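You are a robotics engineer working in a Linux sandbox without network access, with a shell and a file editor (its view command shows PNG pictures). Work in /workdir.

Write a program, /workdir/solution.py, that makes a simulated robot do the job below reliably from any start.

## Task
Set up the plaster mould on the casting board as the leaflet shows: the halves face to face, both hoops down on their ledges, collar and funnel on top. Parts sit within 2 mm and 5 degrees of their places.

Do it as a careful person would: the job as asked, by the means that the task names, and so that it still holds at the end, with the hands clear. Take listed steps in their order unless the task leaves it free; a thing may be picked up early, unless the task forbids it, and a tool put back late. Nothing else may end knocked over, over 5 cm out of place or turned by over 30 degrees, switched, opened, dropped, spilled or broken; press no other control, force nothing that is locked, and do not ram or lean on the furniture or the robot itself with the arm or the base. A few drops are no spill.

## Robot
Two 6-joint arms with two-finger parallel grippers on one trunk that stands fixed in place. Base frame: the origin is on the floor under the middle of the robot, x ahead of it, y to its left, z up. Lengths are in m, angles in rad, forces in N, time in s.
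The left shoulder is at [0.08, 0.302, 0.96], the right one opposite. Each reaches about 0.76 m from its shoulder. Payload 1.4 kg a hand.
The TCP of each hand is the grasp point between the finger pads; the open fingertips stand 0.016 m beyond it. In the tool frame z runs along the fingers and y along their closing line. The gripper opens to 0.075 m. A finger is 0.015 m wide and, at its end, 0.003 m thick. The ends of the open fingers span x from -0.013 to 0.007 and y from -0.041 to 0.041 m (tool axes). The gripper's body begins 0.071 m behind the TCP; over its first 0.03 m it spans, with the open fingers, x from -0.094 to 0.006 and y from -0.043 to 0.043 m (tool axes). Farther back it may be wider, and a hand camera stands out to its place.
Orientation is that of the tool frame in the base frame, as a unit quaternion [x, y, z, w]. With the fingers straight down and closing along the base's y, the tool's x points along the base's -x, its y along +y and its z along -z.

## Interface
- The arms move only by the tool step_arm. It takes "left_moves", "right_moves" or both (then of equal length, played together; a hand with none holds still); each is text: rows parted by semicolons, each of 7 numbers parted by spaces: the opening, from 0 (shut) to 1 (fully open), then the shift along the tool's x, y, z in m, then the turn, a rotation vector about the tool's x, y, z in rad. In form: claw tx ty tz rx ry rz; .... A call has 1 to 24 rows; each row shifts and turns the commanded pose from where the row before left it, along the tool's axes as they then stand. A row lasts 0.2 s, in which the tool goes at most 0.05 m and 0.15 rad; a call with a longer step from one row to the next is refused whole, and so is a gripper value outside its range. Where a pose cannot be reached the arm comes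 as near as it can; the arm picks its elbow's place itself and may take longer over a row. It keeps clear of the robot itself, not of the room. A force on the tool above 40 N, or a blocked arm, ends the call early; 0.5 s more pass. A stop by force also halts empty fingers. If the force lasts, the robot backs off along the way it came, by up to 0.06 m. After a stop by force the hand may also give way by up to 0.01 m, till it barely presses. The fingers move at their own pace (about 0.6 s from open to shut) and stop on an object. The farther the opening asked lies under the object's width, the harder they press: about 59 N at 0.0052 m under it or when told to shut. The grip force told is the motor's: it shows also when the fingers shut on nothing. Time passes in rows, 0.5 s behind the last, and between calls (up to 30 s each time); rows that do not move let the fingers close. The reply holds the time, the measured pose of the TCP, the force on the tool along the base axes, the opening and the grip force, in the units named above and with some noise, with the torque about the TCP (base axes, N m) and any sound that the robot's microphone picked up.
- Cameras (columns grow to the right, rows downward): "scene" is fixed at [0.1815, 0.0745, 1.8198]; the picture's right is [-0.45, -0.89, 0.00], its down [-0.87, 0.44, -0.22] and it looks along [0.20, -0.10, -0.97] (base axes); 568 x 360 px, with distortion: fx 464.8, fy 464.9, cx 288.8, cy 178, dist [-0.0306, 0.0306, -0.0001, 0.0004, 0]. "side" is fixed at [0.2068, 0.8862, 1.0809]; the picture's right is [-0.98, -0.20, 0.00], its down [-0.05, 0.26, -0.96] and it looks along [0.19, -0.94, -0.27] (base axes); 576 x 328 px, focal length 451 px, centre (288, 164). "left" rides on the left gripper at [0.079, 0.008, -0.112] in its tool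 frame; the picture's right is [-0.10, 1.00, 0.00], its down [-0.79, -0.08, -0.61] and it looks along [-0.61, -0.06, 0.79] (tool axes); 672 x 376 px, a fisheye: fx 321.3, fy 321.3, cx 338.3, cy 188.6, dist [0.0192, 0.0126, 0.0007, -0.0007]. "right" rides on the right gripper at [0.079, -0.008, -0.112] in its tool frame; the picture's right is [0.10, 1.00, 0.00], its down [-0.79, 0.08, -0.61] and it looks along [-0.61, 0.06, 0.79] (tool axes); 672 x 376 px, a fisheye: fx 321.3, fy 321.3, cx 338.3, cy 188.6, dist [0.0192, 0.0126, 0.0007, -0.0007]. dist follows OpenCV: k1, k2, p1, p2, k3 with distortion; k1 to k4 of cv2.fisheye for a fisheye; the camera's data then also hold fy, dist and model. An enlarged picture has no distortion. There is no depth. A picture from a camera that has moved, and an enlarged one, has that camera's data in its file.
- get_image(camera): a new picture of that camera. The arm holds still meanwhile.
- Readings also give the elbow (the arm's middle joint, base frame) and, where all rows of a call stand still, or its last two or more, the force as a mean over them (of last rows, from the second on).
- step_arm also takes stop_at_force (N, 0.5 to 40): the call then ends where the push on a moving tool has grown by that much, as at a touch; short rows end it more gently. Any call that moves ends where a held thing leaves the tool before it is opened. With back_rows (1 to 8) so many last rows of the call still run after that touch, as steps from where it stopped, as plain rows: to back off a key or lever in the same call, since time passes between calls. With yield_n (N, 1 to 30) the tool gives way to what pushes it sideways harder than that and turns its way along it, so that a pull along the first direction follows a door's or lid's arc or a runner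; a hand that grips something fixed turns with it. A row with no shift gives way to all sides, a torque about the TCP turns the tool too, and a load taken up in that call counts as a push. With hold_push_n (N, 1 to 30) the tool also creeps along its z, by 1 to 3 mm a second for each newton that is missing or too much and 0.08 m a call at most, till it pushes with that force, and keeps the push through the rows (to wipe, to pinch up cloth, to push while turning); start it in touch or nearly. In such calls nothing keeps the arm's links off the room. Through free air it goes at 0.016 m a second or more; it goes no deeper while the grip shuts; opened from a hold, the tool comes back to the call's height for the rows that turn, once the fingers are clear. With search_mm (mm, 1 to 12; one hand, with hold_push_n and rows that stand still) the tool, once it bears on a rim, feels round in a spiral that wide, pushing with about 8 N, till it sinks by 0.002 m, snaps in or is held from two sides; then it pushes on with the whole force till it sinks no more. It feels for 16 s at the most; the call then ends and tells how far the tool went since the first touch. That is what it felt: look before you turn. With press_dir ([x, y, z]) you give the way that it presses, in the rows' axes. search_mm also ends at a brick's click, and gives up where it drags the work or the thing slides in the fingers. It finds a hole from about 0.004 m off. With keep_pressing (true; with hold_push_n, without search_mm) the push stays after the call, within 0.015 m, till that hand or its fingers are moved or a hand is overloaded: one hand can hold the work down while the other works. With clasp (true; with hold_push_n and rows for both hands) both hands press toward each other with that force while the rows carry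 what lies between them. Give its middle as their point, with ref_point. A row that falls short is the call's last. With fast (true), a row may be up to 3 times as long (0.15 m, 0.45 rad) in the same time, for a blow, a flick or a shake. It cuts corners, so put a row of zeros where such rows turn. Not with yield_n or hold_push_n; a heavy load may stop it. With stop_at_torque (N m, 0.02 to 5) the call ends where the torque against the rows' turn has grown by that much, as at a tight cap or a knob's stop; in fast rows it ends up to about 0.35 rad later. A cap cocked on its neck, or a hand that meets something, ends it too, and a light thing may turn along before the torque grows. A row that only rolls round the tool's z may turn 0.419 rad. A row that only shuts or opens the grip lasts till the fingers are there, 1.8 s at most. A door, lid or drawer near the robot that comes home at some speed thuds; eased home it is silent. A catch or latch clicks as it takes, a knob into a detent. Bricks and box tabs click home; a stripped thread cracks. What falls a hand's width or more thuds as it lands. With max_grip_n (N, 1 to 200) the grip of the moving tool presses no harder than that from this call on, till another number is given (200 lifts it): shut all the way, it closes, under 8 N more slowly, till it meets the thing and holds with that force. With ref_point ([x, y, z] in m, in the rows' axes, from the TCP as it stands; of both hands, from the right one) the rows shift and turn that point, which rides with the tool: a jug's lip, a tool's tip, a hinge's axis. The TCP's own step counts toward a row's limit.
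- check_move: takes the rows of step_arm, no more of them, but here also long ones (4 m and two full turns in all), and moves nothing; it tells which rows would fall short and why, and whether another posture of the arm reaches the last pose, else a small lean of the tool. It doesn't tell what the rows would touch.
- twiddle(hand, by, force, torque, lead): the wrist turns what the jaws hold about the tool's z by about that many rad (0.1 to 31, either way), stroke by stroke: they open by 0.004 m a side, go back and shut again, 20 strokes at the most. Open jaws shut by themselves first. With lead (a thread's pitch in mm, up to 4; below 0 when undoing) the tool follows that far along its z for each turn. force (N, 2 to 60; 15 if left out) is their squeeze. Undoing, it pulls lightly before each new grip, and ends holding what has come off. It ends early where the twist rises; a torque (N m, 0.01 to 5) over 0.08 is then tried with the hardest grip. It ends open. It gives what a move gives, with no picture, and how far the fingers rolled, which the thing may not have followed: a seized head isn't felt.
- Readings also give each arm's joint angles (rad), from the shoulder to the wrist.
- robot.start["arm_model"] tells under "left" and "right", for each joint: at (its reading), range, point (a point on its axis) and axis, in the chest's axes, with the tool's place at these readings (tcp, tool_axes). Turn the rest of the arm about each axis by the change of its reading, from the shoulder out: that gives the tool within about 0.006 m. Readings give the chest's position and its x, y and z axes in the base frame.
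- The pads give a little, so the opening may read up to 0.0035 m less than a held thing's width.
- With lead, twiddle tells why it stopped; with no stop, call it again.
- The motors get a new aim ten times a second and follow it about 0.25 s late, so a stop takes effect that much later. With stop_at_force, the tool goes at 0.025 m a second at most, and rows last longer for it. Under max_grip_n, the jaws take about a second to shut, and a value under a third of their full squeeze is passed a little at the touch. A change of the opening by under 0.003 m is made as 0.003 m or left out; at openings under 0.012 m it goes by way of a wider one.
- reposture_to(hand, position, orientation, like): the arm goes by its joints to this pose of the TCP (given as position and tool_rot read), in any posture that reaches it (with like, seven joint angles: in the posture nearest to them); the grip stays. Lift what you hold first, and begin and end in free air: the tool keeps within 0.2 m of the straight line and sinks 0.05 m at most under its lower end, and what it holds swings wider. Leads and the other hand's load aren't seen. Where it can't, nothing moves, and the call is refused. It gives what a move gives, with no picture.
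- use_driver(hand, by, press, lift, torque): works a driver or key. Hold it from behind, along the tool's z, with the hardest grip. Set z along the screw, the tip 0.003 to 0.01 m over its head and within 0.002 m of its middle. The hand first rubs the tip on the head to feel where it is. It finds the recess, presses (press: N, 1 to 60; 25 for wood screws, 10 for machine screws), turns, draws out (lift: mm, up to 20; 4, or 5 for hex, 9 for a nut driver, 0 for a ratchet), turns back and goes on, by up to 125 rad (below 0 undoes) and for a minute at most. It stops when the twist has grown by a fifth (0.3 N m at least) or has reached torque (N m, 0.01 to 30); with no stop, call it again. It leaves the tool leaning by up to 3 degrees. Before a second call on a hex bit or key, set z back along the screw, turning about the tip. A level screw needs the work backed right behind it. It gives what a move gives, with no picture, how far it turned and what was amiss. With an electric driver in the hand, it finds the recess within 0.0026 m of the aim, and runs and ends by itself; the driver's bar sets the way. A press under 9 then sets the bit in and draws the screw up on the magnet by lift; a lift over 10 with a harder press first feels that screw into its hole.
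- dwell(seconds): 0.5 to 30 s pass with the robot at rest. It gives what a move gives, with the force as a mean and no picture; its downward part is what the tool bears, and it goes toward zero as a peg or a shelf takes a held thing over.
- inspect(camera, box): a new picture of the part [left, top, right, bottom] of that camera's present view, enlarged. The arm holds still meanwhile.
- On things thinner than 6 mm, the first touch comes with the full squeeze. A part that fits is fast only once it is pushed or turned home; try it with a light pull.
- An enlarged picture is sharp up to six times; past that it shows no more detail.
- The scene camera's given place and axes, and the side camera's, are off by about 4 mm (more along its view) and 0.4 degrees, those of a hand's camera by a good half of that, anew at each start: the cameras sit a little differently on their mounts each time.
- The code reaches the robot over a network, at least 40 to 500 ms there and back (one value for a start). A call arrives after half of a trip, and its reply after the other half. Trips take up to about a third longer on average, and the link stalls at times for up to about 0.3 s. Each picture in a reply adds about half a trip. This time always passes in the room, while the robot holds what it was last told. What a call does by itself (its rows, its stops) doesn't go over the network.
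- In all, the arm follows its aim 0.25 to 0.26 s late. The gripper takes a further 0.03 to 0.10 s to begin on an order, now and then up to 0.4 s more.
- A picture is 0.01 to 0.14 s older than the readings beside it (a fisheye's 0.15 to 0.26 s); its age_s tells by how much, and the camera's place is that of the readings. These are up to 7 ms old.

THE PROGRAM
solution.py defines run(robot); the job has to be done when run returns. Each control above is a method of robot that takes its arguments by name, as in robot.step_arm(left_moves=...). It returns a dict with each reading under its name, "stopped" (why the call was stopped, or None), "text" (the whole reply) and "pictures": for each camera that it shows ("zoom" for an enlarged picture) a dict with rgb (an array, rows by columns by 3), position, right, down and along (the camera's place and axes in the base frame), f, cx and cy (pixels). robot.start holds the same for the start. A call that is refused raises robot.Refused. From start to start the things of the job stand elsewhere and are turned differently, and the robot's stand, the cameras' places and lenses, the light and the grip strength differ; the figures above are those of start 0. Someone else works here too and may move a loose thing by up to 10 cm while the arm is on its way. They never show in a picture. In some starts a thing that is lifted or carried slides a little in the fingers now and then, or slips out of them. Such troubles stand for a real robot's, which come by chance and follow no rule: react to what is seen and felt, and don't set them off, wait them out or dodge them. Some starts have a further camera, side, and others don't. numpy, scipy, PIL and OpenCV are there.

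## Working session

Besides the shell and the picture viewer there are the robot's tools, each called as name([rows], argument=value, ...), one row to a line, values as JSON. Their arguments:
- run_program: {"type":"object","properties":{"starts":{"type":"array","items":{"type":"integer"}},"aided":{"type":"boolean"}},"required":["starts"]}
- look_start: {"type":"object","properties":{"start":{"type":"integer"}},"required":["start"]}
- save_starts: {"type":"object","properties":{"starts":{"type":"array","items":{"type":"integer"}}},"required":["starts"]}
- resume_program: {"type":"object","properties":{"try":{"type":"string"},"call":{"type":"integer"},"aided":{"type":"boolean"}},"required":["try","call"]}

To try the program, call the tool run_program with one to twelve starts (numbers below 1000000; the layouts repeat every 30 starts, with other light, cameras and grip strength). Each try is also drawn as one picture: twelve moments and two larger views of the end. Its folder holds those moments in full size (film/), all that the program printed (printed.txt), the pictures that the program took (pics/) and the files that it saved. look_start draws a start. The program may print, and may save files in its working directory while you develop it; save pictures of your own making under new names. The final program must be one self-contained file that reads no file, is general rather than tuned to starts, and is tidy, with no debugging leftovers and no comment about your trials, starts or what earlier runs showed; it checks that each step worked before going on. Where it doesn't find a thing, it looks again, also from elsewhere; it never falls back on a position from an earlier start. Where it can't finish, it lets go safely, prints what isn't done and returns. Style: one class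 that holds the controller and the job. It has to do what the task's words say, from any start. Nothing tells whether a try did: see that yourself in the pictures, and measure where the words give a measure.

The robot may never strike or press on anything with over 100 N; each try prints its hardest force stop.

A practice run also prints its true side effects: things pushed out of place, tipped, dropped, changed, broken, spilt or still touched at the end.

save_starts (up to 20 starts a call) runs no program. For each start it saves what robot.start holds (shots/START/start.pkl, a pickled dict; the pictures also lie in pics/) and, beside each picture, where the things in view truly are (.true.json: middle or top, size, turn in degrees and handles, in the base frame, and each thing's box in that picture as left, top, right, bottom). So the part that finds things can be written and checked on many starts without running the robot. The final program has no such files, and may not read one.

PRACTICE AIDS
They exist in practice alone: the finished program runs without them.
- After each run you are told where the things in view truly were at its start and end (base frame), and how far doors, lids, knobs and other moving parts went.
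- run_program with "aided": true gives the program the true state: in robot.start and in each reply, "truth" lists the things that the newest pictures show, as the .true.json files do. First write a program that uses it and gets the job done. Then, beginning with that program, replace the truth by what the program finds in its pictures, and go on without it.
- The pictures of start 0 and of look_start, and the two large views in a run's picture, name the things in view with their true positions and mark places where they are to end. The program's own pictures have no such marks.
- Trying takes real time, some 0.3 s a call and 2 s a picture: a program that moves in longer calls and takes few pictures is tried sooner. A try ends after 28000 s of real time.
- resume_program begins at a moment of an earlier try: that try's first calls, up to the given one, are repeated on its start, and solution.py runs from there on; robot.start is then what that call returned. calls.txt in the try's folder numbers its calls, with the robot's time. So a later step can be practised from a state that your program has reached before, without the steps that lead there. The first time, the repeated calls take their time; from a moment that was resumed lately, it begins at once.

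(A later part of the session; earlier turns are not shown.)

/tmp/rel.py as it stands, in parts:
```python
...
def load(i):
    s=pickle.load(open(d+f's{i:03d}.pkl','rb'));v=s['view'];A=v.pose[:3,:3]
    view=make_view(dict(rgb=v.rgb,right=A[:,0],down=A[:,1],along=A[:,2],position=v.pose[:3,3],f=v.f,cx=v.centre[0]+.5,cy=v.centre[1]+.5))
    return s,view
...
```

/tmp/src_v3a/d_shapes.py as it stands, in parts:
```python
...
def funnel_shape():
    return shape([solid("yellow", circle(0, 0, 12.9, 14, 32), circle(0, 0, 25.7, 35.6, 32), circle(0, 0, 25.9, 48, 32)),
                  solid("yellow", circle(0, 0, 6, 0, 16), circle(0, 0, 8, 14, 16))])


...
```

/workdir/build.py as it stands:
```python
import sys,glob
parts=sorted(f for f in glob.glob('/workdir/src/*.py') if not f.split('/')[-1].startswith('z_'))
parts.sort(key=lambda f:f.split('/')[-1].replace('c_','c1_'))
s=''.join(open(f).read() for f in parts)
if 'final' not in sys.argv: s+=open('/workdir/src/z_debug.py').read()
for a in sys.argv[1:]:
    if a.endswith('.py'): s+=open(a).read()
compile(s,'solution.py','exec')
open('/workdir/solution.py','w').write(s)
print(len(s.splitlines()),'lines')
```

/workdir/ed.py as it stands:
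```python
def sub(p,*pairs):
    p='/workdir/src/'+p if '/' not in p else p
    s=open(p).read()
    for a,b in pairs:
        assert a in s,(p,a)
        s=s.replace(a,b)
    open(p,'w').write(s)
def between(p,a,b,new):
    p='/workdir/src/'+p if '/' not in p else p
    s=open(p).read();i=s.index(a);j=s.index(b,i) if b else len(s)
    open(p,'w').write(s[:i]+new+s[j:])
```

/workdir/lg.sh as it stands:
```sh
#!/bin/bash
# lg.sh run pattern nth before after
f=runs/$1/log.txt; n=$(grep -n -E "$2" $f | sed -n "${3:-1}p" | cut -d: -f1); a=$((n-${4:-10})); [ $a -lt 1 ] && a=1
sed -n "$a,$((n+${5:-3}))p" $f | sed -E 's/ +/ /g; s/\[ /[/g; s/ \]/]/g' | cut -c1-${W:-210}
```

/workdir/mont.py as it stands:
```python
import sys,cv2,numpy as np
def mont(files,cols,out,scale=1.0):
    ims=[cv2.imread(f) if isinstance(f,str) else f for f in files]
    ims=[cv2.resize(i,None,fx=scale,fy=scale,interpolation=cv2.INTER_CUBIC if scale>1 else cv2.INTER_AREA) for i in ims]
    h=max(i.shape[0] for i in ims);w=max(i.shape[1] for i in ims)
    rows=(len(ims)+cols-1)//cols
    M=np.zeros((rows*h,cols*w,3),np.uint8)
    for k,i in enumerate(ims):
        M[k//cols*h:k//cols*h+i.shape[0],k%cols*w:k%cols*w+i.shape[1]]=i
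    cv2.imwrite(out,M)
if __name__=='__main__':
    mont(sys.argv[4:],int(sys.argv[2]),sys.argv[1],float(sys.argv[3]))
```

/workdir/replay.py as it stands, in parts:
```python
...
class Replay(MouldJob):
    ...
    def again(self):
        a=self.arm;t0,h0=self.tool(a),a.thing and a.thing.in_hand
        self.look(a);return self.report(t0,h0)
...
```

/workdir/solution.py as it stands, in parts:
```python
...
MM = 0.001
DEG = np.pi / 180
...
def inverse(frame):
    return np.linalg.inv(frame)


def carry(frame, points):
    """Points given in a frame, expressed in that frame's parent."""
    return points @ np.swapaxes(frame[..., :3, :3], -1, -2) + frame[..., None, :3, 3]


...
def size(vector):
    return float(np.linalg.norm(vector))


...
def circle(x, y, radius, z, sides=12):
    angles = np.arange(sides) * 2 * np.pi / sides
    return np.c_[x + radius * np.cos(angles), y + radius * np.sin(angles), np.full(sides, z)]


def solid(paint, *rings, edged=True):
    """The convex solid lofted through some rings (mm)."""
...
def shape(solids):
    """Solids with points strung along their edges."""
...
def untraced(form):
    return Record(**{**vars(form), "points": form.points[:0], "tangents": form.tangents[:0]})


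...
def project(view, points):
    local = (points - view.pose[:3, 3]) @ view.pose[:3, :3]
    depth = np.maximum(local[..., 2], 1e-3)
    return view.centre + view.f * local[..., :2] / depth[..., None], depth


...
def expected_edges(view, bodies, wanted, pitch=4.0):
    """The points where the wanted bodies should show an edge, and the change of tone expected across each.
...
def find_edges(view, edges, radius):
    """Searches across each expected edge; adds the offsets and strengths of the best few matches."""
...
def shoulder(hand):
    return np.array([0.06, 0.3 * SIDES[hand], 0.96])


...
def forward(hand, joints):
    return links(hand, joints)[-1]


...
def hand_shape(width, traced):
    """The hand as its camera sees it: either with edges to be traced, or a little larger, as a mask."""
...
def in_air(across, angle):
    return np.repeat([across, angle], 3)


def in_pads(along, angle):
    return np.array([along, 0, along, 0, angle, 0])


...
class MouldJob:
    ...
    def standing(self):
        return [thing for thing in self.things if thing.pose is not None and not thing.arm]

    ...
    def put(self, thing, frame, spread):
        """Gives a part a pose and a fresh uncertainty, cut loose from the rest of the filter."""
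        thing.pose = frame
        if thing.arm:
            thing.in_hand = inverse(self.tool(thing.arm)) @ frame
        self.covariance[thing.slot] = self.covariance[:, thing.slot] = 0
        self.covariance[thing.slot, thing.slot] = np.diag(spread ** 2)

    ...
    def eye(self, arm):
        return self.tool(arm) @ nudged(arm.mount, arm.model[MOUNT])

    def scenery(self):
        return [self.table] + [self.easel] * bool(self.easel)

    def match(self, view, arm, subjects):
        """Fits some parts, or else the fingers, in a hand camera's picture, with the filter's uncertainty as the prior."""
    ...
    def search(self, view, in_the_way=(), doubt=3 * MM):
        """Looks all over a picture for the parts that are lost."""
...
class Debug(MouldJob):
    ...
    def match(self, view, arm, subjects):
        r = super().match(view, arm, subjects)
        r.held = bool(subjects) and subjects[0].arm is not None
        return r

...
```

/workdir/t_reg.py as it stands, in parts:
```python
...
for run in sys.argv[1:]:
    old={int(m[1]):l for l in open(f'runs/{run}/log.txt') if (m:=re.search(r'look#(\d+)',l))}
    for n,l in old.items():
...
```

```bash
cd /workdir && W=220 ./lg.sh 021_start49 "TROUBLE" 3 1 26; python3 mont.py /tmp/m.png 3 0.75 runs/021_start49/o065.jpg runs/021_start49/o067.jpg runs/021_start49/o07[2-5].jpg
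```

```text
[489.0] lower 18->2 (0.7 1.0 0.1) (0.6 0.8 -4.4) (0.3 0.4 -9.4) [-0.3 0.24 0.07] j3 1.16
[489.0] TROUBLE the funnel caught on its way down
[489.0] ^^^ widths [0.075, 0.051] tool [[0.22, 0.516, 1.074], [0.372, 0.032, 0.937]]
[490.4] SET DOWN funnel [0.375, -0.075] 0
[499.0] look#72 1.3s tool [0.07 -0.13 -0.04 -0.02 -0.02 0.] doubt 0.7 board:118/0.95 half:45/0.79 blue:105/0.93 red:32/0.91 funnel*:100/0.84 slid [1.06 0.01 0.13 -0. 0.08 -0.]
[505.6] lower 28->4 (0.2 0.1 0.6) (0.6 0.4 -0.1) (0.6 -0.2 0.8) (0.1 -0.4 -0.9) [-0.14 0.08 -0.07] j3 1.79
[513.1] look#73 2.9s tool [0.31 0.28 0.26 0.04 -0.08 -0.01] doubt 0.6 board:152/0.95 foot:26/0.89 half:54/0.85 blue:64/0.90 red:123/0.91 funnel:114/0.54
[513.1] PLAN funnel right cost 0.8 lean 18 width 52 grip [-2.39 0.64 49.61] spot None 0.2s
[523.1] look#74 1.1s tool [-0.3 0.55 0.2 0.04 -0. 0.13] doubt 0.5 board:171/0.90 foot:51/0.93 half:78/0.92 half:27/0.89 blue:190/0.97 red:131/0.97 collar:46/0.85 funnel:113/0.68
[523.1] settle 2.0 -> 2.0 in 0 [1.22 -1.6 -0.52 -0.21 -0.23 -0.05]
[527.0] look#75 1.0s tool [-0.15 -0.29 -0.35 -0.07 0.05 -0.02] doubt 0.5 board:174/0.90 foot:51/0.92 half:54/0.89 blue:160/0.98 red:70/0.94 funnel:141/0.85
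[527.0] settle 0.4 -> 0.4 in 0 [0.28 -0.1 -0.06 -0.09 -0.22 0.27]
[533.3] lower 24->0 (0.4 -0.1 0.1) (0.3 -0.1 0.6) (-0.4 -0.4 -0.1) (-0.0 -0.5 0.3) [0.01 -0.14 -0.] j3 1.85
[534.6] look#76 1.1s tool [-0.08 -0.06 -0.17 -0.03 0.01 0.01] doubt 0.5 board:153/0.89 foot:50/0.93 half:19/0.45 blue:117/0.97 funnel:136/0.83
[534.6] settle 0.5 -> 0.5 in 0 [-0.01 -0.46 0.49 0.03 -0.15 0.08]
[542.5] look#77 1.4s tool [0.14 -0.19 0.2 -0.01 -0.01 0.02] doubt 0.5 board:185/0.90 foot:50/0.94 half:73/0.91 blue:173/0.97 red:100/0.97 funnel*:103/0.82 slid [-0.05 -0. 0.34 0.16 0.06 -0.04]
[542.5] picked width 50.5 force 30.8 in-hand off [-0.61 -0. 0.11 0.16 -0.07 -0.04]
[542.5] PLACE funnel 4
[549.2] look#78 1.3s tool [-0.28 0.13 0.12 -0.02 -0.02 0.06] doubt 0.5 board:82/0.88 foot:31/0.88 half:43/0.93 half:55/0.95 blue:189/0.86 red:222/0.92 collar:201/0.97 funnel*:105/0.78 slid [-0.25 0.06 0.53 -0.04 -0.09 0.
[549.2] settle 1.6 -> 1.6 in 0 [0.61 -1.44 0.09 0.03 0.14 0.]
[553.0] lower 32->18 (0.4 -0.8 0.3) (0.4 -0.4 0.7) [0.1 0.12 -0.1] j3 1.13
[554.4] look#79 1.3s tool [0.06 0.02 0.18 0.03 -0.04 0.01] doubt 0.5 board:89/0.80 foot:39/0.90 half:52/0.93 half:54/0.94 blue:216/0.84 red:230/0.93 collar:200/0.97 funnel*:101/0.83 slid [-0.31 0.02 0.33 -0.02 -0.19 0.01
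[559.5] lower 18->2 (0.4 -1.1 -0.9) (-0.9 0.4 0.3) (-0.4 -0.7 0.4) [-0.18 0.03 0.03] j3 1.19
[560.9] look#80 2.3s tool [-0.01 -0.04 -0.01 -0.02 -0.02 0.] doubt 0.5 board:91/0.78 foot:82/0.95 half:52/0.93 half:57/0.91 blue:239/0.94 red:238/0.94 collar:185/0.98 funnel*:91/0.94 slid [-0.22 0.05 0.26 -0.05 -0.17 0.0
[562.9] settle 1.1 -> 0.8 in 1 [-0.47 -0.5 0.75 -0.24 0.1 -0.04]
[564.3] look#81 2.2s tool [0.06 0.1 0.33 0.03 -0.03 0.] doubt 0.4 board:91/0.76 foot:41/0.93 half:45/0.91 half:56/0.95 blue:247/0.94 red:237/0.94 collar:183/0.98 funnel*:92/0.97 slid [-0.19 0.04 0.22 -0.03 -0.15 0.01]
[568.9] settle 1.3 -> 1.2 in 3 [-0.83 -0.84 0.36 -0.39 0.27 -0.05]
[572.5] released at [1.14 -0.28 1.14 -0.03 -0.47 0.05]
```

View /tmp/m.png

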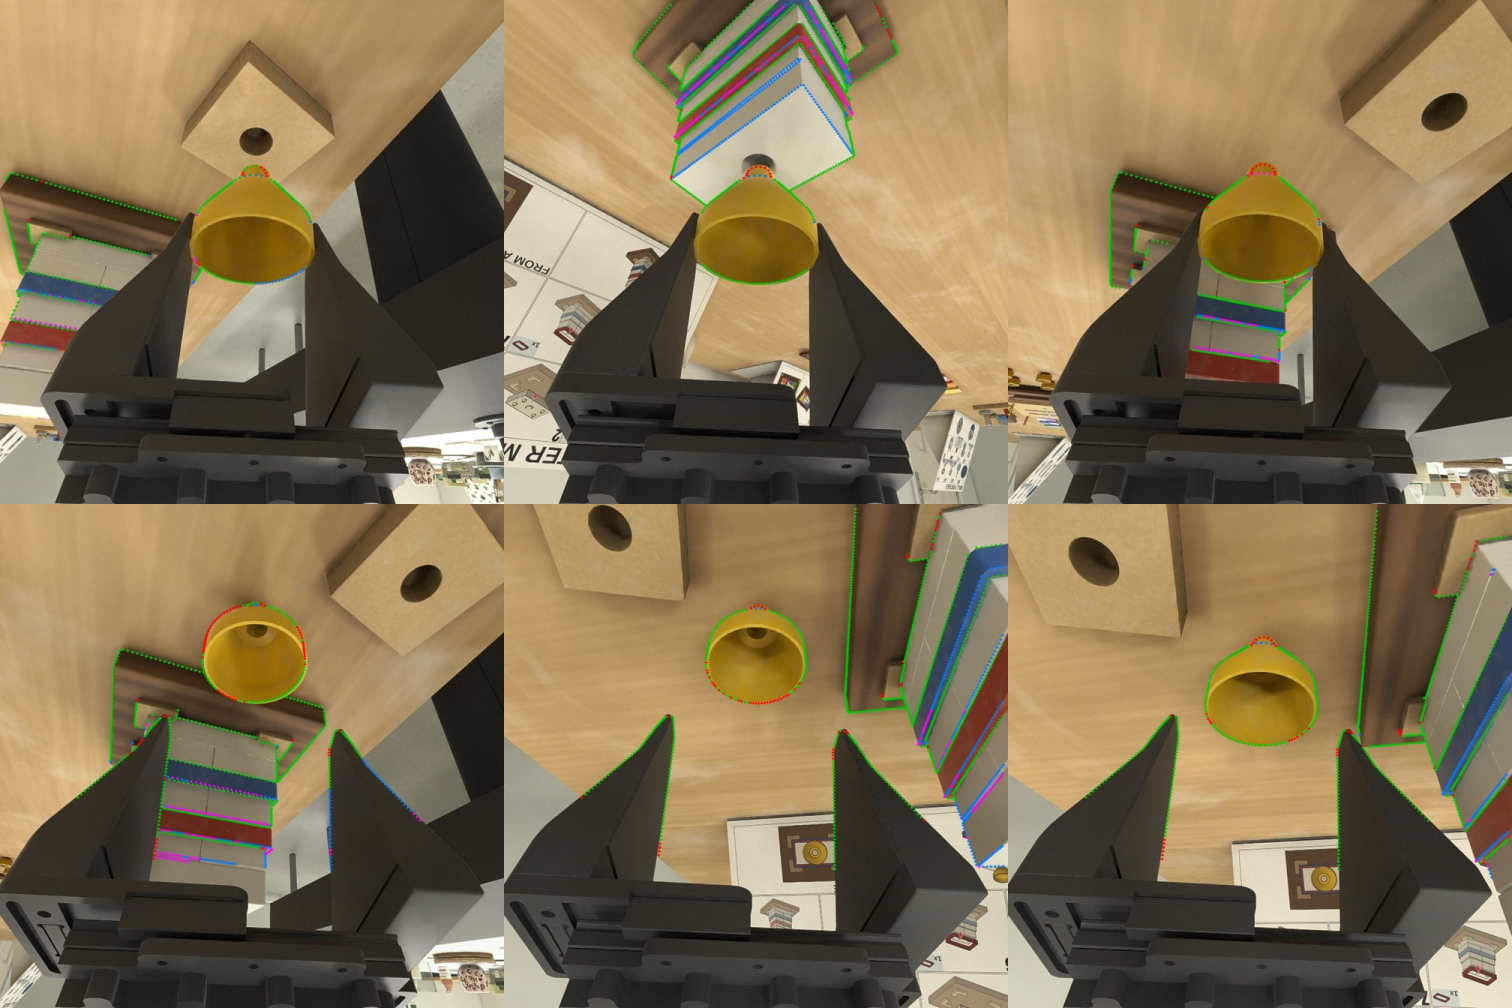

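```bash
cd /workdir && python3 build.py final >/dev/null && cat > /tmp/t2.py <<'EOF'
import sys; sys.path.insert(0,'/workdir')
from replay import *
tiles=[]
for run,n in (('021_start49',67),('021_start49',72),('021_start49',75),('021_start50',80),('021_start49',64),('021_start49',65)):
    j=Replay(run,n);j.again();v=j.view;v.pose=j.eye(j.arm)
    f=[t for t in j.things if t.kind=='funnel'][0]
    c=project(v,carry(f.pose,np.array([[0,0,.014]])))[0][0];S=5;R=50
    x0,y0=int(c[0])-R,int(c[1])-R
    im=cv2.resize(np.ascontiguousarray(v.rgb[y0:y0+2*R,x0:x0+2*R,::-1].astype(np.uint8)),None,fx=S,fy=S,interpolation=cv2.INTER_CUBIC)
    for r,z in ((6,0),(8,14),(12.9,14),(25.7,35.6)):
        for u in project(v,carry(f.pose,np.array(circle(0,0,r,z,48))*MM))[0]:
            cv2.circle(im,tuple(np.round((u-[x0,y0]+.5)*S-.5).astype(int)),1,(255,0,0) if z else (0,0,255),-1)
    tiles.append(im)
cv2.imwrite('/tmp/m.png',np.vstack([np.hstack(tiles[:3]),np.hstack(tiles[3:])]))
EOF
python3 /tmp/t2.py; grep -n "def circle" -A6 solution.py; python3 - <<'EOF'
import json
for t in json.load(open('/workdir/shots/0/pics/000_scene.true.json')) if False else []: pass
import glob
f=glob.glob('/workdir/shots/0/**/*scene*.true.json',recursive=True)[0]
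d=json.load(open(f))
for t in (d if isinstance(d,list) else d.get('things',d)):
    if 'funnel' in str(t): print(t)
EOF
```

```text
103:def circle(x, y, radius, z, sides=12):
104-    angles = np.arange(sides) * 2 * np.pi / sides
105-    return np.c_[x + radius * np.cos(angles), y + radius * np.sin(angles), np.full(sides, z)]
106-
107-
108-def solid(paint, *rings, edged=True):
109-    """The convex solid lofted through some rings (mm)."""
{'name': 'yellow funnel', 'centre': [0.299, -0.016, 0.781], 'size': [0.052, 0.052, 0.048], 'yaw': -105.0, 'tilt': 0, 'foot_top_z': [0.757, 0.805], 'box': [287, 202, 311, 226]}
{'name': 'funnel holder', 'centre': [0.299, -0.016, 0.76], 'size': [0.06, 0.06, 0.021], 'yaw': -105.0, 'tilt': 0, 'foot_top_z': [0.75, 0.771], 'box': [283, 201, 314, 232]}
```

View /tmp/m.png

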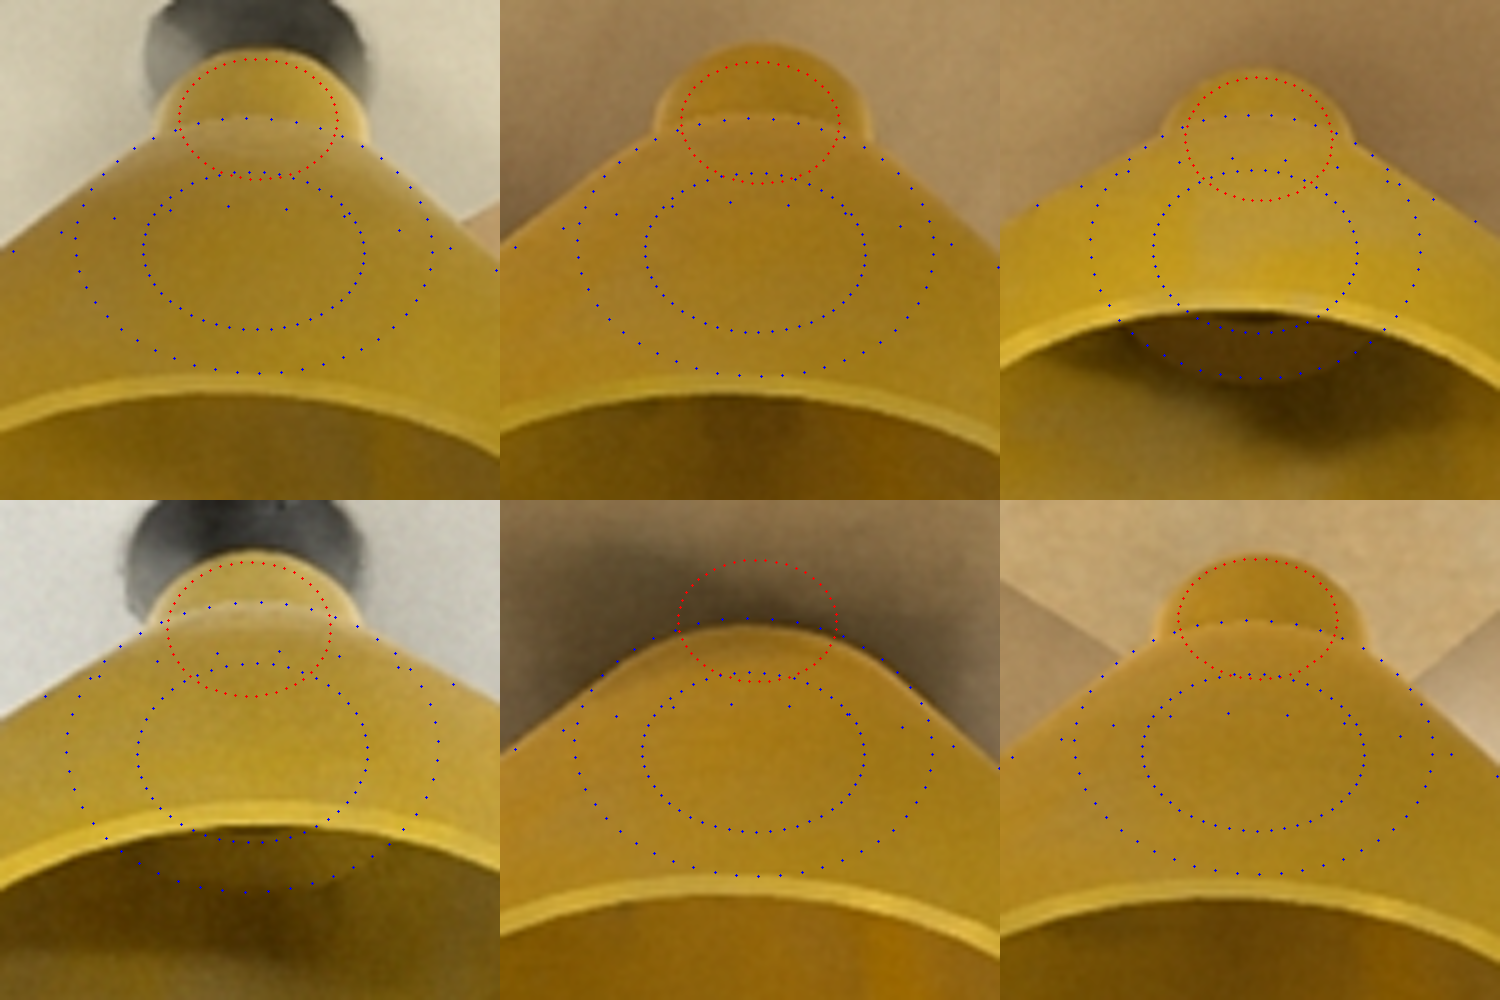

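```bash
cd /workdir && sed -n 20,304p src/c_vision.py
```

```text
def solid(paint, *rings, edged=True):
    """The convex solid lofted through some rings (mm)."""
    rings = np.array(rings) * MM
    onward = np.roll(rings, -1, axis=1)
    middle = rings.mean((0, 1))
    normals = np.r_[np.cross(onward[:-1] - rings[1:], onward[1:] - rings[:-1]).reshape(-1, 3),
                    np.cross(rings[[0, -1]], onward[[0, -1]]).sum(1)]
    anchors = np.r_[rings[:-1].reshape(-1, 3), rings[[0, -1], 0]]
    normals *= np.sign(((anchors - middle) * normals).sum(1))[:, None] / np.linalg.norm(normals, axis=1)[:, None]
    corners = rings.reshape(-1, 3)
    edges = np.r_[np.stack([rings, onward], 2).reshape(-1, 2, 3), np.stack([rings[:-1], rings[1:]], 2).reshape(-1, 2, 3)]
    return Record(paint=PAINTS.index(paint), normals=normals, offsets=(corners @ normals.T).max(0), corners=corners,
                  edges=edges if edged else edges[:0], middle=middle, radius=np.linalg.norm(corners - middle, axis=1).max())


def box(paint, x0, x1, y0, y1, z0, z1, bevel=0.0, edged=True):
    if not bevel:
        return solid(paint, ring(x0, x1, y0, y1, z0), ring(x0, x1, y0, y1, z1), edged=edged)
    b = bevel
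    return solid(paint, ring(x0, x1, y0, y1, z0, b), ring(x0, x1, y0, y1, z1 - b, b),
                 ring(x0 + b, x1 - b, y0 + b, y1 - b, z1, b / 5), edged=edged)


def shape(solids):
    """Solids with points strung along their edges."""
    points, tangents = [np.zeros((0, 3))], [np.zeros((0, 3))]
    for a, b in np.concatenate([s.edges for s in solids]):
        count = int(size(b - a) / EDGE_SPACING + 0.3)
        points.append(a + np.outer((np.arange(count) + 0.5) / max(count, 1), b - a))
        tangents.append(np.tile((b - a) / max(size(b - a), 1e-9), (count, 1)))
    points, tangents = np.concatenate(points), np.concatenate(tangents)
    corners = np.concatenate([s.corners for s in solids])
    low, high = corners.min(0), corners.max(0)
    return Record(solids=solids, points=points, tangents=tangents, corners=corners,
                  low=low, high=high, middle=(low + high) / 2, radius=size(high - low) / 2)


def untraced(form):
    return Record(**{**vars(form), "points": form.points[:0], "tangents": form.tangents[:0]})


def cast(bodies, origin, rays):
    """For each unit ray from the origin: the distance, body (-1: none), paint and normal of the first face it hits."""
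    reach, owner = np.full(len(rays), np.inf), np.full(len(rays), -1)
    paint, facing = np.full(len(rays), PAINTS.index("unknown")), np.tile(UP, (len(rays), 1))
    for index, body in enumerate(bodies):
        axes = body.pose[:3, :3]
        start, local = (origin - body.pose[:3, 3]) @ axes, rays @ axes
        for part in body.shape.solids:
            toward = part.middle - start
            near = np.flatnonzero(toward @ toward - np.maximum(local @ toward, 0) ** 2 < part.radius ** 2)
            if not len(near):
                continue
            rate = local[near] @ part.normals.T + 1e-12
            along = (part.offsets - part.normals @ start) / rate
            entering = np.where(rate < 0, along, -np.inf)
            face, enter = entering.argmax(1), entering.max(1)
            hit = (enter > 0) & (enter < np.where(rate > 0, along, np.inf).min(1)) & (enter < reach[near])
            near = near[hit]
            reach[near], owner[near], paint[near] = enter[hit], index, part.paint
            facing[near] = part.normals[face[hit]] @ axes.T
    return reach, owner, paint, facing


# ---------------------------------------------------------------- pictures

def tones(rgb):
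    """Brightness, red against blue and green against both, on a log scale: shading changes only the first."""
    r, g, b = np.moveaxis(np.log(np.asarray(rgb, np.float32) + 12), -1, 0)
    return np.stack([(r + g + b) / 3, r - b, g - (r + b) / 2], -1)


def make_view(picture):
    rgb = np.ascontiguousarray(picture["rgb"])
    axes = Rotation.from_matrix(np.array([picture["right"], picture["down"], picture["along"]]).T).as_matrix()
    return Record(rgb=rgb.astype(np.float32), tones=tones(cv2.GaussianBlur(rgb.astype(np.float32), (0, 0), 0.7)),
                  pose=pose(picture["position"], axes), f=float(picture["f"]),
                  centre=np.array([picture["cx"], picture["cy"]]) - 0.5, extent=np.array(rgb.shape[1::-1]))


def project(view, points):
    local = (points - view.pose[:3, 3]) @ view.pose[:3, :3]
    depth = np.maximum(local[..., 2], 1e-3)
    return view.centre + view.f * local[..., :2] / depth[..., None], depth


def rays_through(view, pixels):
    rays = np.c_[(pixels - view.centre) / view.f, np.ones(len(pixels))] @ view.pose[:3, :3].T
    return rays / np.linalg.norm(rays, axis=1)[:, None]


def within(view, pixels, border=0):
    return ((pixels >= border) & (pixels <= view.extent - 1 - border)).all(-1)


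def sample(image, pixels):
    pixels = pixels.astype(np.float32)
    return cv2.remap(image, pixels[..., 0], pixels[..., 1], cv2.INTER_LINEAR, borderMode=cv2.BORDER_REPLICATE)


def expected_edges(view, bodies, wanted, pitch=4.0):
    """The points where the wanted bodies should show an edge, and the change of tone expected across each.

    An outline parts two known paints, a crease two faces in different light; a rim stands before anything else.
    """
    eye = view.pose[:3, 3]
    points, tangents, owner = [], [], []
    for index in wanted:
        body = bodies[index]
        distance = size(carry(body.pose, body.shape.middle[None])[0] - eye)
        every = max(1, int(round(pitch * distance / view.f / EDGE_SPACING)))
        points.append(carry(body.pose, body.shape.points[::every]))
        tangents.append(body.shape.tangents[::every] @ body.pose[:3, :3].T)
        owner.append(np.full(len(points[-1]), index))
    points, tangents, owner = np.concatenate(points), np.concatenate(tangents), np.concatenate(owner)
    pixels, depth = project(view, points)
    along = project(view, points + tangents * 0.1 * MM)[0] - pixels
    length = np.linalg.norm(along, axis=1)
    kept = np.flatnonzero(within(view, pixels, 5) & (depth > 0.03) & (length > 0.25 * view.f * 0.1 * MM / depth))
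    distance = np.linalg.norm(points[kept] - eye, axis=1)
    kept = kept[cast(bodies, eye, (points[kept] - eye) / distance[:, None])[0] > distance - 0.15 * MM]
    points, owner, pixels = points[kept], owner[kept], pixels[kept]
    normal = np.c_[-along[kept, 1], along[kept, 0]] / length[kept, None]
    offsets = np.array([-3.5, -1.6, -0.05, 0.05, 1.6, 3.5])
    rays = rays_through(view, (pixels + offsets[:, None, None] * normal).reshape(-1, 2))
    reach, hit, paint, facing = (a.reshape(6, len(points), *a.shape[1:]) for a in cast(bodies, eye, rays))
    rise, change = facing[4, :, 2] - facing[1, :, 2], PAINT_TONES[paint[4]] - PAINT_TONES[paint[1]]
    plain = (paint[1] == paint[2]) & (paint[3] == paint[4])
    known = plain & (paint != PAINTS.index("unknown")).all(0)
    outline = known & (np.linalg.norm(change / TONE_SPREAD, axis=1) > 1.2)
    crease = (known & (paint[2] == paint[3]) & np.isin(paint[2], CREASED) & (np.abs(rise) > 0.6)
              & (np.abs(facing[3, :, 2] - facing[2, :, 2]) > 0.6))
    rim = plain & ~outline & ~crease & (np.ptp(np.minimum(reach[2:4], 9), axis=0) > 4 * MM)
    change = np.where(outline[:, None], change, np.outer(np.where(crease, np.sign(rise) * CREASE_STEP, RIM_STEP), [1, 0, 0]))
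    probe = change / TONE_SPREAD ** 2
    probe /= (probe * change).sum(1)[:, None]
    kept = (outline | crease | rim) & (hit[2:4] == owner).any(0)
    return Record(points=points[kept], owner=owner[kept], pixels=pixels[kept], normal=normal[kept],
                  probe=probe[kept], outline=outline[kept], rim=rim[kept])


def find_edges(view, edges, radius):
    """Searches across each expected edge; adds the offsets and strengths of the best few matches."""
    steps = np.arange(-radius - 3, radius + 4.0)
    sideways = edges.normal[:, ::-1] * [1, -1]
    lines = edges.pixels[:, None] + steps[:, None] * edges.normal[:, None]
    strips = [lines + side * sideways[:, None] for side in (-1.3, 0, 1.3)]
    level = (sum(sample(view.tones, s) for s in strips) * edges.probe[:, None]).sum(2) / 3
    slopes, jump = level[:, 3:-1] - level[:, 1:-3], level[:, 5:-1] - level[:, 1:-5]
    slopes, jump = (np.where(edges.rim[:, None], np.abs(values), values) for values in (slopes, jump))
    slope = slopes[:, 1:-1]
    peak = (slope >= slopes[:, :-2]) & (slope > slopes[:, 2:])
    strength = np.where(peak & within(view, lines[:, 3:-3], 2), np.clip(np.minimum(jump, 2 * slope), 0, 1), 0)
    best = np.argsort(-strength * (1 - 0.3 * np.abs(steps[3:-3]) / radius), axis=1)[:, :4]
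    rows = np.arange(len(best))[:, None]
    colours = sum(sample(view.rgb, s) for s in strips)[rows[..., None], best[..., None] + np.arange(7)]
    contrast = colours[:, :, 5] - colours[:, :, 1]
    share = ((colours - colours[:, :, 1:2]) * contrast[:, :, None]).sum(3) / ((contrast ** 2).sum(2)[..., None] + 1e-6)
    edges.offsets = steps[best + 3] + np.clip(1.5 - share[..., 2:5].sum(2), -1, 1)
    edges.strengths = np.where(strength[rows, best] > 0.22, strength[rows, best], 0)


def coarse_shift(view, edges, radius):
    """Some of the expected edges, and their pixels after the turn, scaling and shift that best lays them on those seen."""
    shrink = max(2.0, radius / 14)
    small = cv2.resize(view.tones, None, fx=1 / shrink, fy=1 / shrink, interpolation=cv2.INTER_AREA)
    small = cv2.GaussianBlur(small, (0, 0), 0.8)
    slopes = np.concatenate([cv2.Sobel(small, cv2.CV_32F, 1, 0), cv2.Sobel(small, cv2.CV_32F, 0, 1)], 2) * 0.36
    reach = int(np.ceil(radius / shrink))
    pad = 3 * reach + 20
    slopes = np.pad(slopes, ((pad, pad), (pad, pad), (0, 0)))
    windows = np.lib.stride_tricks.sliding_window_view(slopes, (2 * reach + 1,) * 2, (0, 1))
    chosen = np.flatnonzero(edges.outline)
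    chosen = chosen[::max(1, len(chosen) // 220)]
    weights = (edges.normal[chosen, :, None] * edges.probe[chosen, None]).reshape(-1, 6).astype(np.float32)
    middle = edges.pixels[chosen].mean(0)
    best, goal = -1.0, None
    for roll in np.arange(-(radius // 18), radius // 18 + 1) * 0.035:
        for scale in (1.0,) if radius < 30 else (0.95, 1.0, 1.05):
            moved = middle + scale * (edges.pixels[chosen] - middle) @ turn(2, roll)[:2, :2].T
            cells = np.round((moved + 0.5) / shrink - 0.5).astype(int) + pad - reach
            cells = np.clip(cells, 0, np.array(windows.shape[1::-1]) - 1)
            scores = np.clip(np.einsum("ncij,nc->nij", windows[cells[:, 1], cells[:, 0]], weights), 0, 0.7).mean(0)
            if scores.max() > best:
                row, column = np.unravel_index(scores.argmax(), scores.shape)
                best, goal = scores.max(), moved + (np.array([column, row]) - reach) * shrink
    return chosen, goal


def levers(view, points, normal, pivot):
    """How far points move across their edges in the picture as their body is nudged about a pivot."""
    local = (points - view.pose[:3, 3]) @ view.pose[:3, :3]
    depth = local[:, 2:]
    push = np.c_[normal, -(normal * local[:, :2]).sum(1, keepdims=True) / depth] * view.f / depth @ view.pose[:3, :3].T
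    return np.c_[push, np.cross(points - pivot, push)]


def pixel_spread(view, bodies, prior):
    """The largest standard deviation, in pixels, of the place of any edge in view, given the prior of a fit."""
    spread = 0.0
    for slot, body in enumerate(bodies, 1):
        points = carry(body.pose, body.shape.points[::20])
        pixels, depth = project(view, points)
        points = points[within(view, pixels) & (depth > 0.03)]
        own = np.r_[:6, 6 * slot:6 * slot + 6]
        for axis in np.eye(2) if len(points) else ():
            normal = np.tile(axis, (len(points), 1))
            rows = np.c_[-levers(view, points, normal, view.pose[:3, 3]), levers(view, points, normal, body.pose[:3, 3])]
            spread = max(spread, np.sqrt(((rows @ prior[np.ix_(own, own)]) * rows).sum(1).mean()))
    return spread


def share_found(found, weights, pushes):
    """The share of a body's edges that was found; less if those that would show a shift in some direction are missing."""
    share, pushes = found.sum() / (weights.sum() + 3), pushes / np.linalg.norm(pushes, axis=1)[:, None]
    seen, expected = pushes[found].T @ pushes[found] + 5 * share * np.eye(3), weights * pushes.T @ pushes + 5 * np.eye(3)
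    return min(share, 1.7 * np.linalg.eigvals(np.linalg.solve(expected, seen)).real.min())


def fit(view, bodies, free, prior, radii, coarse=0):
    """Nudges the camera and the free bodies until their edges lie on those in the picture.

    prior is the joint covariance of the nudges of the camera and of each free body; radii are the successive search
    distances in pixels, and coarse that of a first wide search. The result holds the new poses, the share of each
    body's edges that was found, and the terms (pull, firmness) of a Kalman update in those nudges.
    """
    view, bodies = Record(**vars(view)), [Record(shape=b.shape, pose=b.pose) for b in bodies]
    movers = [view] + [bodies[i] for i in free]
    before = [mover.pose for mover in movers]
    result = Record(nudges=np.zeros(len(prior)), pull=np.zeros(len(prior)), firmness=np.zeros(prior.shape))

    def attach(edges):
        edges.slot = np.argmax(edges.owner[:, None] == np.array(free), axis=1) + 1
        frames = inverse(np.array([mover.pose for mover in movers]))[edges.slot]
        edges.local = carry(frames, edges.points[:, None])[:, 0]

    def linearise(edges, normal):
        frames = np.array([mover.pose for mover in movers])[edges.slot]
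        points, rows = carry(frames, edges.local[:, None])[:, 0], np.zeros((len(normal), len(movers), 6))
        rows[:, 0] = -levers(view, points, normal, view.pose[:3, 3])
        rows[np.arange(len(rows)), edges.slot] = levers(view, points, normal, frames[:, :3, 3])
        return project(view, points)[0], rows.reshape(len(rows), -1)

    def solve(rows, misses, weights):
        information = rows.T @ (rows * weights[:, None])
        damping = inverse(np.eye(len(prior)) + information @ prior)
        result.pull = damping @ (rows.T @ (weights * misses) + information @ result.nudges)
        result.firmness, result.nudges = damping @ information, prior @ result.pull
        for mover, frame, step in zip(movers, before, result.nudges.reshape(-1, 6)):
            mover.pose = nudged(frame, step)

    edges = expected_edges(view, bodies, free)
    if coarse and edges.outline.sum() > 15:
        chosen, goal = coarse_shift(view, edges, coarse)
        edges = Record(points=edges.points[chosen], owner=edges.owner[chosen])
        attach(edges)
        for _ in range(3):
            (pixels, across), (_, down) = (linearise(edges, np.tile(axis, (len(goal), 1))) for axis in np.eye(2))
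            solve(np.r_[across, down], (goal - pixels).T.ravel(), np.full(2 * len(goal), 1 / 900))
    for number, radius in enumerate(radii):
        if number or coarse:
            edges = expected_edges(view, bodies, free)
        edges.found = np.zeros(len(edges.points), bool)
        if not len(edges.points):
            break
        find_edges(view, edges, radius)
        attach(edges)
        for slack in np.geomspace(radius * 0.7, max(0.8, radius * 0.2), 6):
            pixels, rows = linearise(edges, edges.normal)
            misses = edges.offsets - ((pixels - edges.pixels) * edges.normal).sum(1)[:, None]
            belief = edges.strengths / (1 + (misses / slack) ** 2) ** 2
            pick = (np.arange(len(belief)), belief.argmax(1))
            solve(rows, misses[pick], belief[pick] * np.where(edges.outline, 1, 0.4) / (2 + slack ** 2))
            edges.found = (np.abs(misses[pick]) < 1.3) & (edges.strengths[pick] > 0)
    owned, weights = [edges.owner == i for i in free], np.where(edges.outline | edges.found, 1, 0.2)
    pushes, creases = levers(view, edges.points, edges.normal, UP)[:, :3], ~edges.outline & ~edges.rim
    result.edges, result.eye, result.poses = edges, view.pose, [mover.pose for mover in movers[1:]]
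    result.counts = np.array([int(weights[own].sum()) for own in owned])
    result.supports = np.array([share_found(edges.found[own], weights[own], pushes[own]) for own in owned])
    result.merits = np.array([2 * edges.found[own].sum() for own in owned]) - result.counts
    result.creases = np.array([edges.found[own & creases].sum() / ((own & creases).sum() + 10) for own in owned])
    return result


PAINT_TONES = tones(list(COLOURS.values()))
```

```bash
cd /workdir && cat > /tmp/t3.py <<'EOF'
import sys; sys.path.insert(0,'/workdir')
from replay import *
import solution as S
views=[]
for run in ['021_start76','021_start48','021_start49','021_start50','021_start51','021_start52','016_start42','016_start44','016_start45','016_start47','016_start53']:
    ns=[int(m.group(1)) for l in open(f'/workdir/runs/{run}/log.txt') if 'funnel*' in l for m in [re.search(r'look#(\d+)',l)] if m]
    for n in ns[:3:1]:
        j=Replay(run,n);f=j.arm.thing
        j.put(f,f.pose,in_pads(3*MM,3*DEG)+in_air(.5*MM,.7*DEG));views.append(j)
print(len(views))
def form(p):
    rt,zc,rs,rc,zc2,r2,z2,r3=p
    return shape([solid("yellow", circle(0,0,rc,zc2,32),circle(0,0,r2,z2,32),circle(0,0,r3,48,32)),solid("yellow",circle(0,0,rt,0,16),circle(0,0,rs,zc,16),circle(0,0,rs,zc2,16))])
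def score(p,show=False):
    sh=form(p);tot=0;out=[]
    for j in views:
        f=j.arm.thing;f.shape=sh;r=j.match(j.view,j.arm,[f]);v=Record(**{**vars(j.view),'pose':r.eye})
        e=expected_edges(v,[Record(shape=sh,pose=r.poses[1]),Record(shape=hand_shape(j.arm.width,False),pose=r.poses[0])]+[Record(shape=untraced(t.shape),pose=t.pose) for t in j.standing()]+j.scenery(),[0],2.0)
        find_edges(v,e,3);s=((e.strengths>0)*np.exp(-(e.offsets/.8)**2)).max(1);z=carry(inverse(r.poses[1]),e.points)[:,2]
        out.append([s[z<.010].mean() if (z<.010).any() else np.nan,s[(z>.01)&(z<.03)].mean(),s[z>.03].mean(),r.supports[1]])
    m=np.nanmean(out,0)
    if show: print(np.round(p,2),m)
    return m[:3]@[.3,.3,.4]
p=np.array([7,1.5,8,12.9,14,25.7,35.6,25.9]);best=score(p,True)
for rep,st in enumerate((.5,.25)):
    for i in range(len(p)):
        for sg in (1,-1):
            while True:
                q=p.copy();q[i]+=sg*st*(2 if i in(1,6) else .5 if i in (5,7) else 1)
                if q[0]>=q[2] or q[1]<.4: break
                s=score(q)
                if s>best+.001: best,p=s,q
                else: break
    score(p,True)
EOF
OMP_NUM_THREADS=1 timeout 560 python3 /tmp/t3.py 2>&1 | tail
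```

```text
33
[ 7.   1.5  8.  12.9 14.  25.7 35.6 25.9] [0.63 0.74 0.71 0.91]
[ 7.    2.5   8.   12.9  14.   25.7  35.6  25.65] [0.69 0.74 0.72 0.92]
[ 7.    2.5   8.   12.9  14.   25.7  35.6  25.65] [0.69 0.74 0.72 0.92]
```

```bash
cd /workdir && cat > /tmp/e1.py <<'EOF'
import sys; sys.path.insert(0,'/workdir')
from ed import *
between('d_shapes.py','def funnel_shape','def easel_shape','''def funnel_shape():
    return shape([solid("yellow", circle(0, 0, 12.9, 14, 32), circle(0, 0, 25.7, 35.6, 32), circle(0, 0, 25.7, 48, 32)),
                  solid("yellow", circle(0, 0, 7, 0, 16), circle(0, 0, 8, 2.2, 16), circle(0, 0, 8, 14, 16))])


''')
EOF
python3 /tmp/e1.py; python3 build.py final; cat > /tmp/t4.py <<'EOF'
import sys,glob,pickle
sys.path.insert(0,'/workdir')
from solution import *
np.set_printoptions(suppress=True,precision=1,linewidth=200,floatmode='fixed')
rows=[]
for d in sorted(glob.glob('/workdir/runs/02[01]_start*')):
    L=pickle.load(open(d+'/lags.pkl','rb'))
    for i,l in enumerate(L):
        if i<2 or L[i-1]['hand']!=l['hand']: continue
        p=L[i-1]
        w=l['path'][-1]-l['start'];pw=p['path'][-1]-p['start']
        T0,T1,T=forward(l['hand'],l['start']),forward(l['hand'],l['path'][-1]),forward(l['hand'],l['now'])
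        dz=(T1-T0)[2,3]
        if not(-.009<dz<-.003) or len(l['path'])>4: continue
        rad=(T1[:3,3]-shoulder(l['hand']))*[1,1,0];rad/=size(rad);e=(T-T1)[:3,3]
        pdz=(forward(l['hand'],p['path'][-1])-forward(l['hand'],p['start']))[2,3]
        prev='down' if pdz<-.003 and len(p['path'])<=4 else 'inch' if (np.abs(pw)<1e-9).any() else 'other'
        first=(not l['free']) and p['free'] or l['free']
        if not first: continue
        rows.append((l['held'] or '-',prev,l['free'],e@rad/MM,e[2]/MM,*((l['now']-l['path'][-1])*1e3)[1:4],l['read'][2],*(w[1:4]*1e3),*(pw[1:4]*1e3),d[-2:],l['t']))
import collections
g=collections.defaultdict(list)
for r in rows: g[('heavy' if r[0] in('half','foot','collar') else 'light',r[1],r[2])].append(r[3:8])
for k in sorted(g): v=np.array(g[k]);print(k,len(v),'mean',v.mean(0),'sd',v.std(0))
for r in rows:
    if r[0] in('half','foot','collar') and not r[2]: print(r[0],r[1],np.array(r[3:8]),'j3 %.2f'%r[8],'want',np.array(r[9:12]),'prev',np.array(r[12:15]),r[15:])
EOF
python3 /tmp/t4.py
```

```text
1677 lines
('heavy', 'down', False) 18 mean [ 0.4  1.5 -2.0 -3.1  4.2] sd [1.0 2.0 4.0 5.5 9.0]
('heavy', 'down', True) 167 mean [ 0.7  1.1 -0.6 -2.5 -0.1] sd [1.5 2.4 3.8 7.2 6.4]
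('heavy', 'inch', False) 26 mean [ 0.8  0.8 -1.0 -0.5 -2.0] sd [1.0 1.7 3.1 5.3 4.9]
('heavy', 'inch', True) 18 mean [-0.1 -0.2 -0.4  1.2 -0.3] sd [ 1.9  3.3  6.1 12.4  7.4]
('heavy', 'other', True) 44 mean [-0.5 -0.2 -0.0 -0.0  2.3] sd [1.5 2.5 5.2 8.1 7.3]
('light', 'down', False) 18 mean [ 0.0 -0.1  0.2 -0.2  0.3] sd [0.5 1.3 3.6 7.0 6.1]
('light', 'down', True) 262 mean [-0.0 -0.1  0.3  0.1 -0.2] sd [0.9 1.4 3.1 5.7 5.6]
('light', 'inch', False) 12 mean [ 0.6  0.6 -0.5 -0.9 -1.6] sd [1.0 2.6 2.0 9.0 6.6]
('light', 'inch', True) 21 mean [ 0.2 -0.3 -0.2  1.8 -2.8] sd [1.2 1.5 3.6 5.9 6.4]
('light', 'other', True) 43 mean [ 0.3  0.3 -0.5  0.1 -1.4] sd [1.1 2.0 4.8 9.9 7.4]
foot inch [-0.2 -2.5  3.2  4.2 -6.6] j3 1.12 want [  0.7  21.5 -26.8] prev [ 0.0  0.0 -6.2] ('46', 69.4)
half down [  0.6  -0.8   7.7 -11.3   5.8] j3 0.80 want [ 8.5  4.9 -9.2] prev [  4.1  16.8 -18.6] ('46', 135.3)
half down [-1.5  3.8 -6.6 -8.5 23.4] j3 2.00 want [ 10.0   8.7 -25.5] prev [ 11.4   8.0 -16.2] ('46', 181.0)
half inch [  2.9   3.6   0.7 -12.7   3.2] j3 1.37 want [ -0.7  16.5 -14.6] prev [ 0.0  0.0 -3.9] ('46', 248.7)
half inch [ 1.3 -0.3  2.8 -2.8 -3.2] j3 1.37 want [  2.6  12.7 -15.7] prev [0.0 0.0 0.0] ('46', 285.8)
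half inch [ 1.0  0.2 -0.9  2.9 -7.6] j3 1.38 want [ -1.4  19.9 -17.0] prev [0.0 0.0 0.0] ('46', 316.0)
half down [-0.3  3.4 -4.3 -9.8 18.7] j3 1.71 want [  8.4  12.5 -25.9] prev [  4.2  12.1 -20.6] ('46', 342.5)
half inch [-0.2 -0.1 -0.7  1.2 -0.1] j3 1.14 want [ -4.4  29.6 -26.5] prev [0.0 0.0 4.0] ('46', 403.6)
half inch [ 1.0  0.5  2.8 -6.7  2.4] j3 1.14 want [ -8.5  33.5 -30.3] prev [5.1 0.0 0.0] ('46', 435.3)
half down [-1.0 -1.5  0.0  4.6 -1.2] j3 1.16 want [ -0.4  20.0 -19.8] prev [ -4.9  33.2 -29.7] ('46', 462.2)
collar inch [ 0.5 -1.7  1.0  5.4 -7.5] j3 0.90 want [  5.4  14.4 -15.4] prev [4.3 0.0 0.0] ('46', 669.6)
foot down [ 1.7  2.6 -3.3 -4.9  3.5] j3 1.72 want [ 13.3  11.5 -32.5] prev [ 11.5   7.8 -24.6] ('48', 56.6)
foot down [-0.1  0.5 -0.3 -1.5  2.1] j3 0.65 want [12.6 -7.8 -2.1] prev [5.5 0.0 0.0] ('48', 102.2)
half inch [ 1.6  2.6 -3.0 -2.1 -3.6] j3 0.71 want [ -2.6  18.2 -16.7] prev [0.0 0.0 8.1] ('48', 158.3)
half inch [ 0.6  1.5 -4.2  4.0 -5.5] j3 0.72 want [ -2.9  17.7 -15.1] prev [-4.2  0.0  0.0] ('48', 188.9)
half inch [ 0.4 -0.5 -1.3  3.7 -5.0] j3 0.73 want [  9.7   8.0 -13.7] prev [-5.4  0.0  0.0] ('48', 255.8)
collar inch [-0.0  1.2 -1.8 -1.4  2.5] j3 0.85 want [ -2.6  26.0 -22.2] prev [0.0 0.0 9.1] ('48', 491.5)
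foot inch [ 2.0 -0.1  0.5 -1.0 -6.8] j3 1.47 want [  6.5   9.0 -19.9] prev [0.0 0.0 0.0] ('49', 76.2)
half down [ 0.0  0.2 -2.3  3.2 -3.1] j3 1.37 want [  2.3  15.1 -19.6] prev [  3.3  19.0 -21.7] ('49', 146.8)
half down [-0.1 -0.3  0.1  0.7 -0.6] j3 1.66 want [  8.0   5.5 -11.4] prev [  5.9  15.8 -17.6] ('49', 207.2)
collar down [-0.2 -0.5 -1.0  3.7 -2.8] j3 1.07 want [  0.1  15.8 -16.0] prev [ -3.1  34.9 -31.4] ('49', 399.7)
foot inch [ 1.5  1.1 -0.6 -4.3 -0.5] j3 1.29 want [12.4 -7.4 -0.7] prev [0.0 0.0 4.8] ('50', 74.7)
half inch [ 0.4  2.1 -0.7 -7.2  7.4] j3 1.28 want [  7.0   8.6 -14.5] prev [-4.7  0.0  0.0] ('50', 228.8)
collar inch [ 2.0  0.2  1.8 -1.3 -8.8] j3 0.83 want [ -9.2  29.7 -24.2] prev [0.0 0.0 0.0] ('50', 402.6)
foot inch [ 1.1  1.9 -2.7 -2.2  0.4] j3 1.07 want [ 7.1  4.0 -5.9] prev [0.0 0.0 3.5] ('51', 64.1)
half inch [-0.7  0.1 -4.9  8.4 -3.9] j3 0.93 want [ 6.1  6.0 -9.7] prev [-6.4  0.0  0.0] ('51', 112.7)
half down [-0.2  3.8 -5.9 -7.1 14.3] j3 1.64 want [  9.8  11.3 -25.7] prev [ 12.4   3.7 -13.4] ('51', 212.4)
half inch [ 0.6  0.9 -2.2  0.7 -2.1] j3 1.02 want [  2.8  13.2 -15.6] prev [-3.6  0.0  0.0] ('51', 272.3)
collar inch [ 2.2  5.2 -5.8 -5.2 -4.3] j3 0.95 want [  8.0   7.4 -12.3] prev [0.0 0.0 7.0] ('51', 466.4)
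foot down [  1.3   5.2 -10.6  -4.6   9.9] j3 1.55 want [ 14.3  11.4 -24.2] prev [ 11.3   6.6 -17.9] ('52', 67.6)
foot inch [-0.7 -0.6 -3.5  8.5 -3.6] j3 0.76 want [ 5.8  3.3 -8.1] prev [ 0.0  0.0 -5.8] ('52', 123.3)
half down [ 2.3  1.7  3.1 -9.4 -1.6] j3 0.89 want [  4.8   9.4 -11.6] prev [ -1.3  21.4 -26.0] ('52', 175.9)
half inch [-0.7  3.5 -5.5 -4.3 10.9] j3 0.89 want [ 12.9 -10.8   2.7] prev [-4.7  0.0  6.4] ('52', 209.4)
half down [ 1.5  2.7 -1.8 -5.8  3.5] j3 1.53 want [ 13.6   5.8 -33.2] prev [ 10.8   3.5 -24.7] ('52', 260.2)
half inch [ 0.1 -0.9  0.7  2.5 -4.2] j3 1.03 want [ -3.5  23.8 -26.6] prev [0.0 0.0 0.0] ('52', 307.1)
collar down [ 0.6  3.5 -4.1 -6.4  9.3] j3 1.10 want [  8.7   8.3 -11.2] prev [  7.9  11.6 -22.1] ('52', 493.3)
collar inch [ 0.8  1.2  1.0 -4.8  0.2] j3 0.89 want [ 4.5  7.5 -5.7] prev [ 0.0  0.0 -8.8] ('52', 552.0)
foot down [-0.7 -1.2 -0.1  5.2 -4.5] j3 1.31 want [  1.5  11.0 -14.0] prev [  5.3  13.1 -20.9] ('76', 59.4)
half inch [ 2.4  0.8 -0.2 -1.8 -8.6] j3 0.82 want [10.7 -1.5 -1.3] prev [0.0 0.0 0.0] ('76', 125.6)
half inch [-0.3  1.9 -8.6  8.8 -3.7] j3 0.83 want [ -5.2  24.0 -21.1] prev [0.0 0.0 0.0] ('76', 158.6)
half down [ 0.8  3.3 -6.6 -5.7  9.0] j3 1.93 want [ 13.4  15.2 -30.2] prev [ 12.5   3.9 -13.7] ('76', 203.1)
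half down [  2.2  -0.4  -0.8   5.7 -16.4] j3 1.38 want [  1.1  13.3 -15.0] prev [ -3.7  34.7 -32.8] ('76', 262.1)
half inch [ 0.2 -0.9  5.5 -6.6  5.4] j3 1.38 want [14.1 -3.6  0.1] prev [4.1 0.0 0.0] ('76', 295.6)
collar down [-0.3  0.7  0.5 -4.4  5.8] j3 0.98 want [  1.5  19.1 -22.1] prev [  1.7  31.3 -38.1] ('76', 456.3)
```

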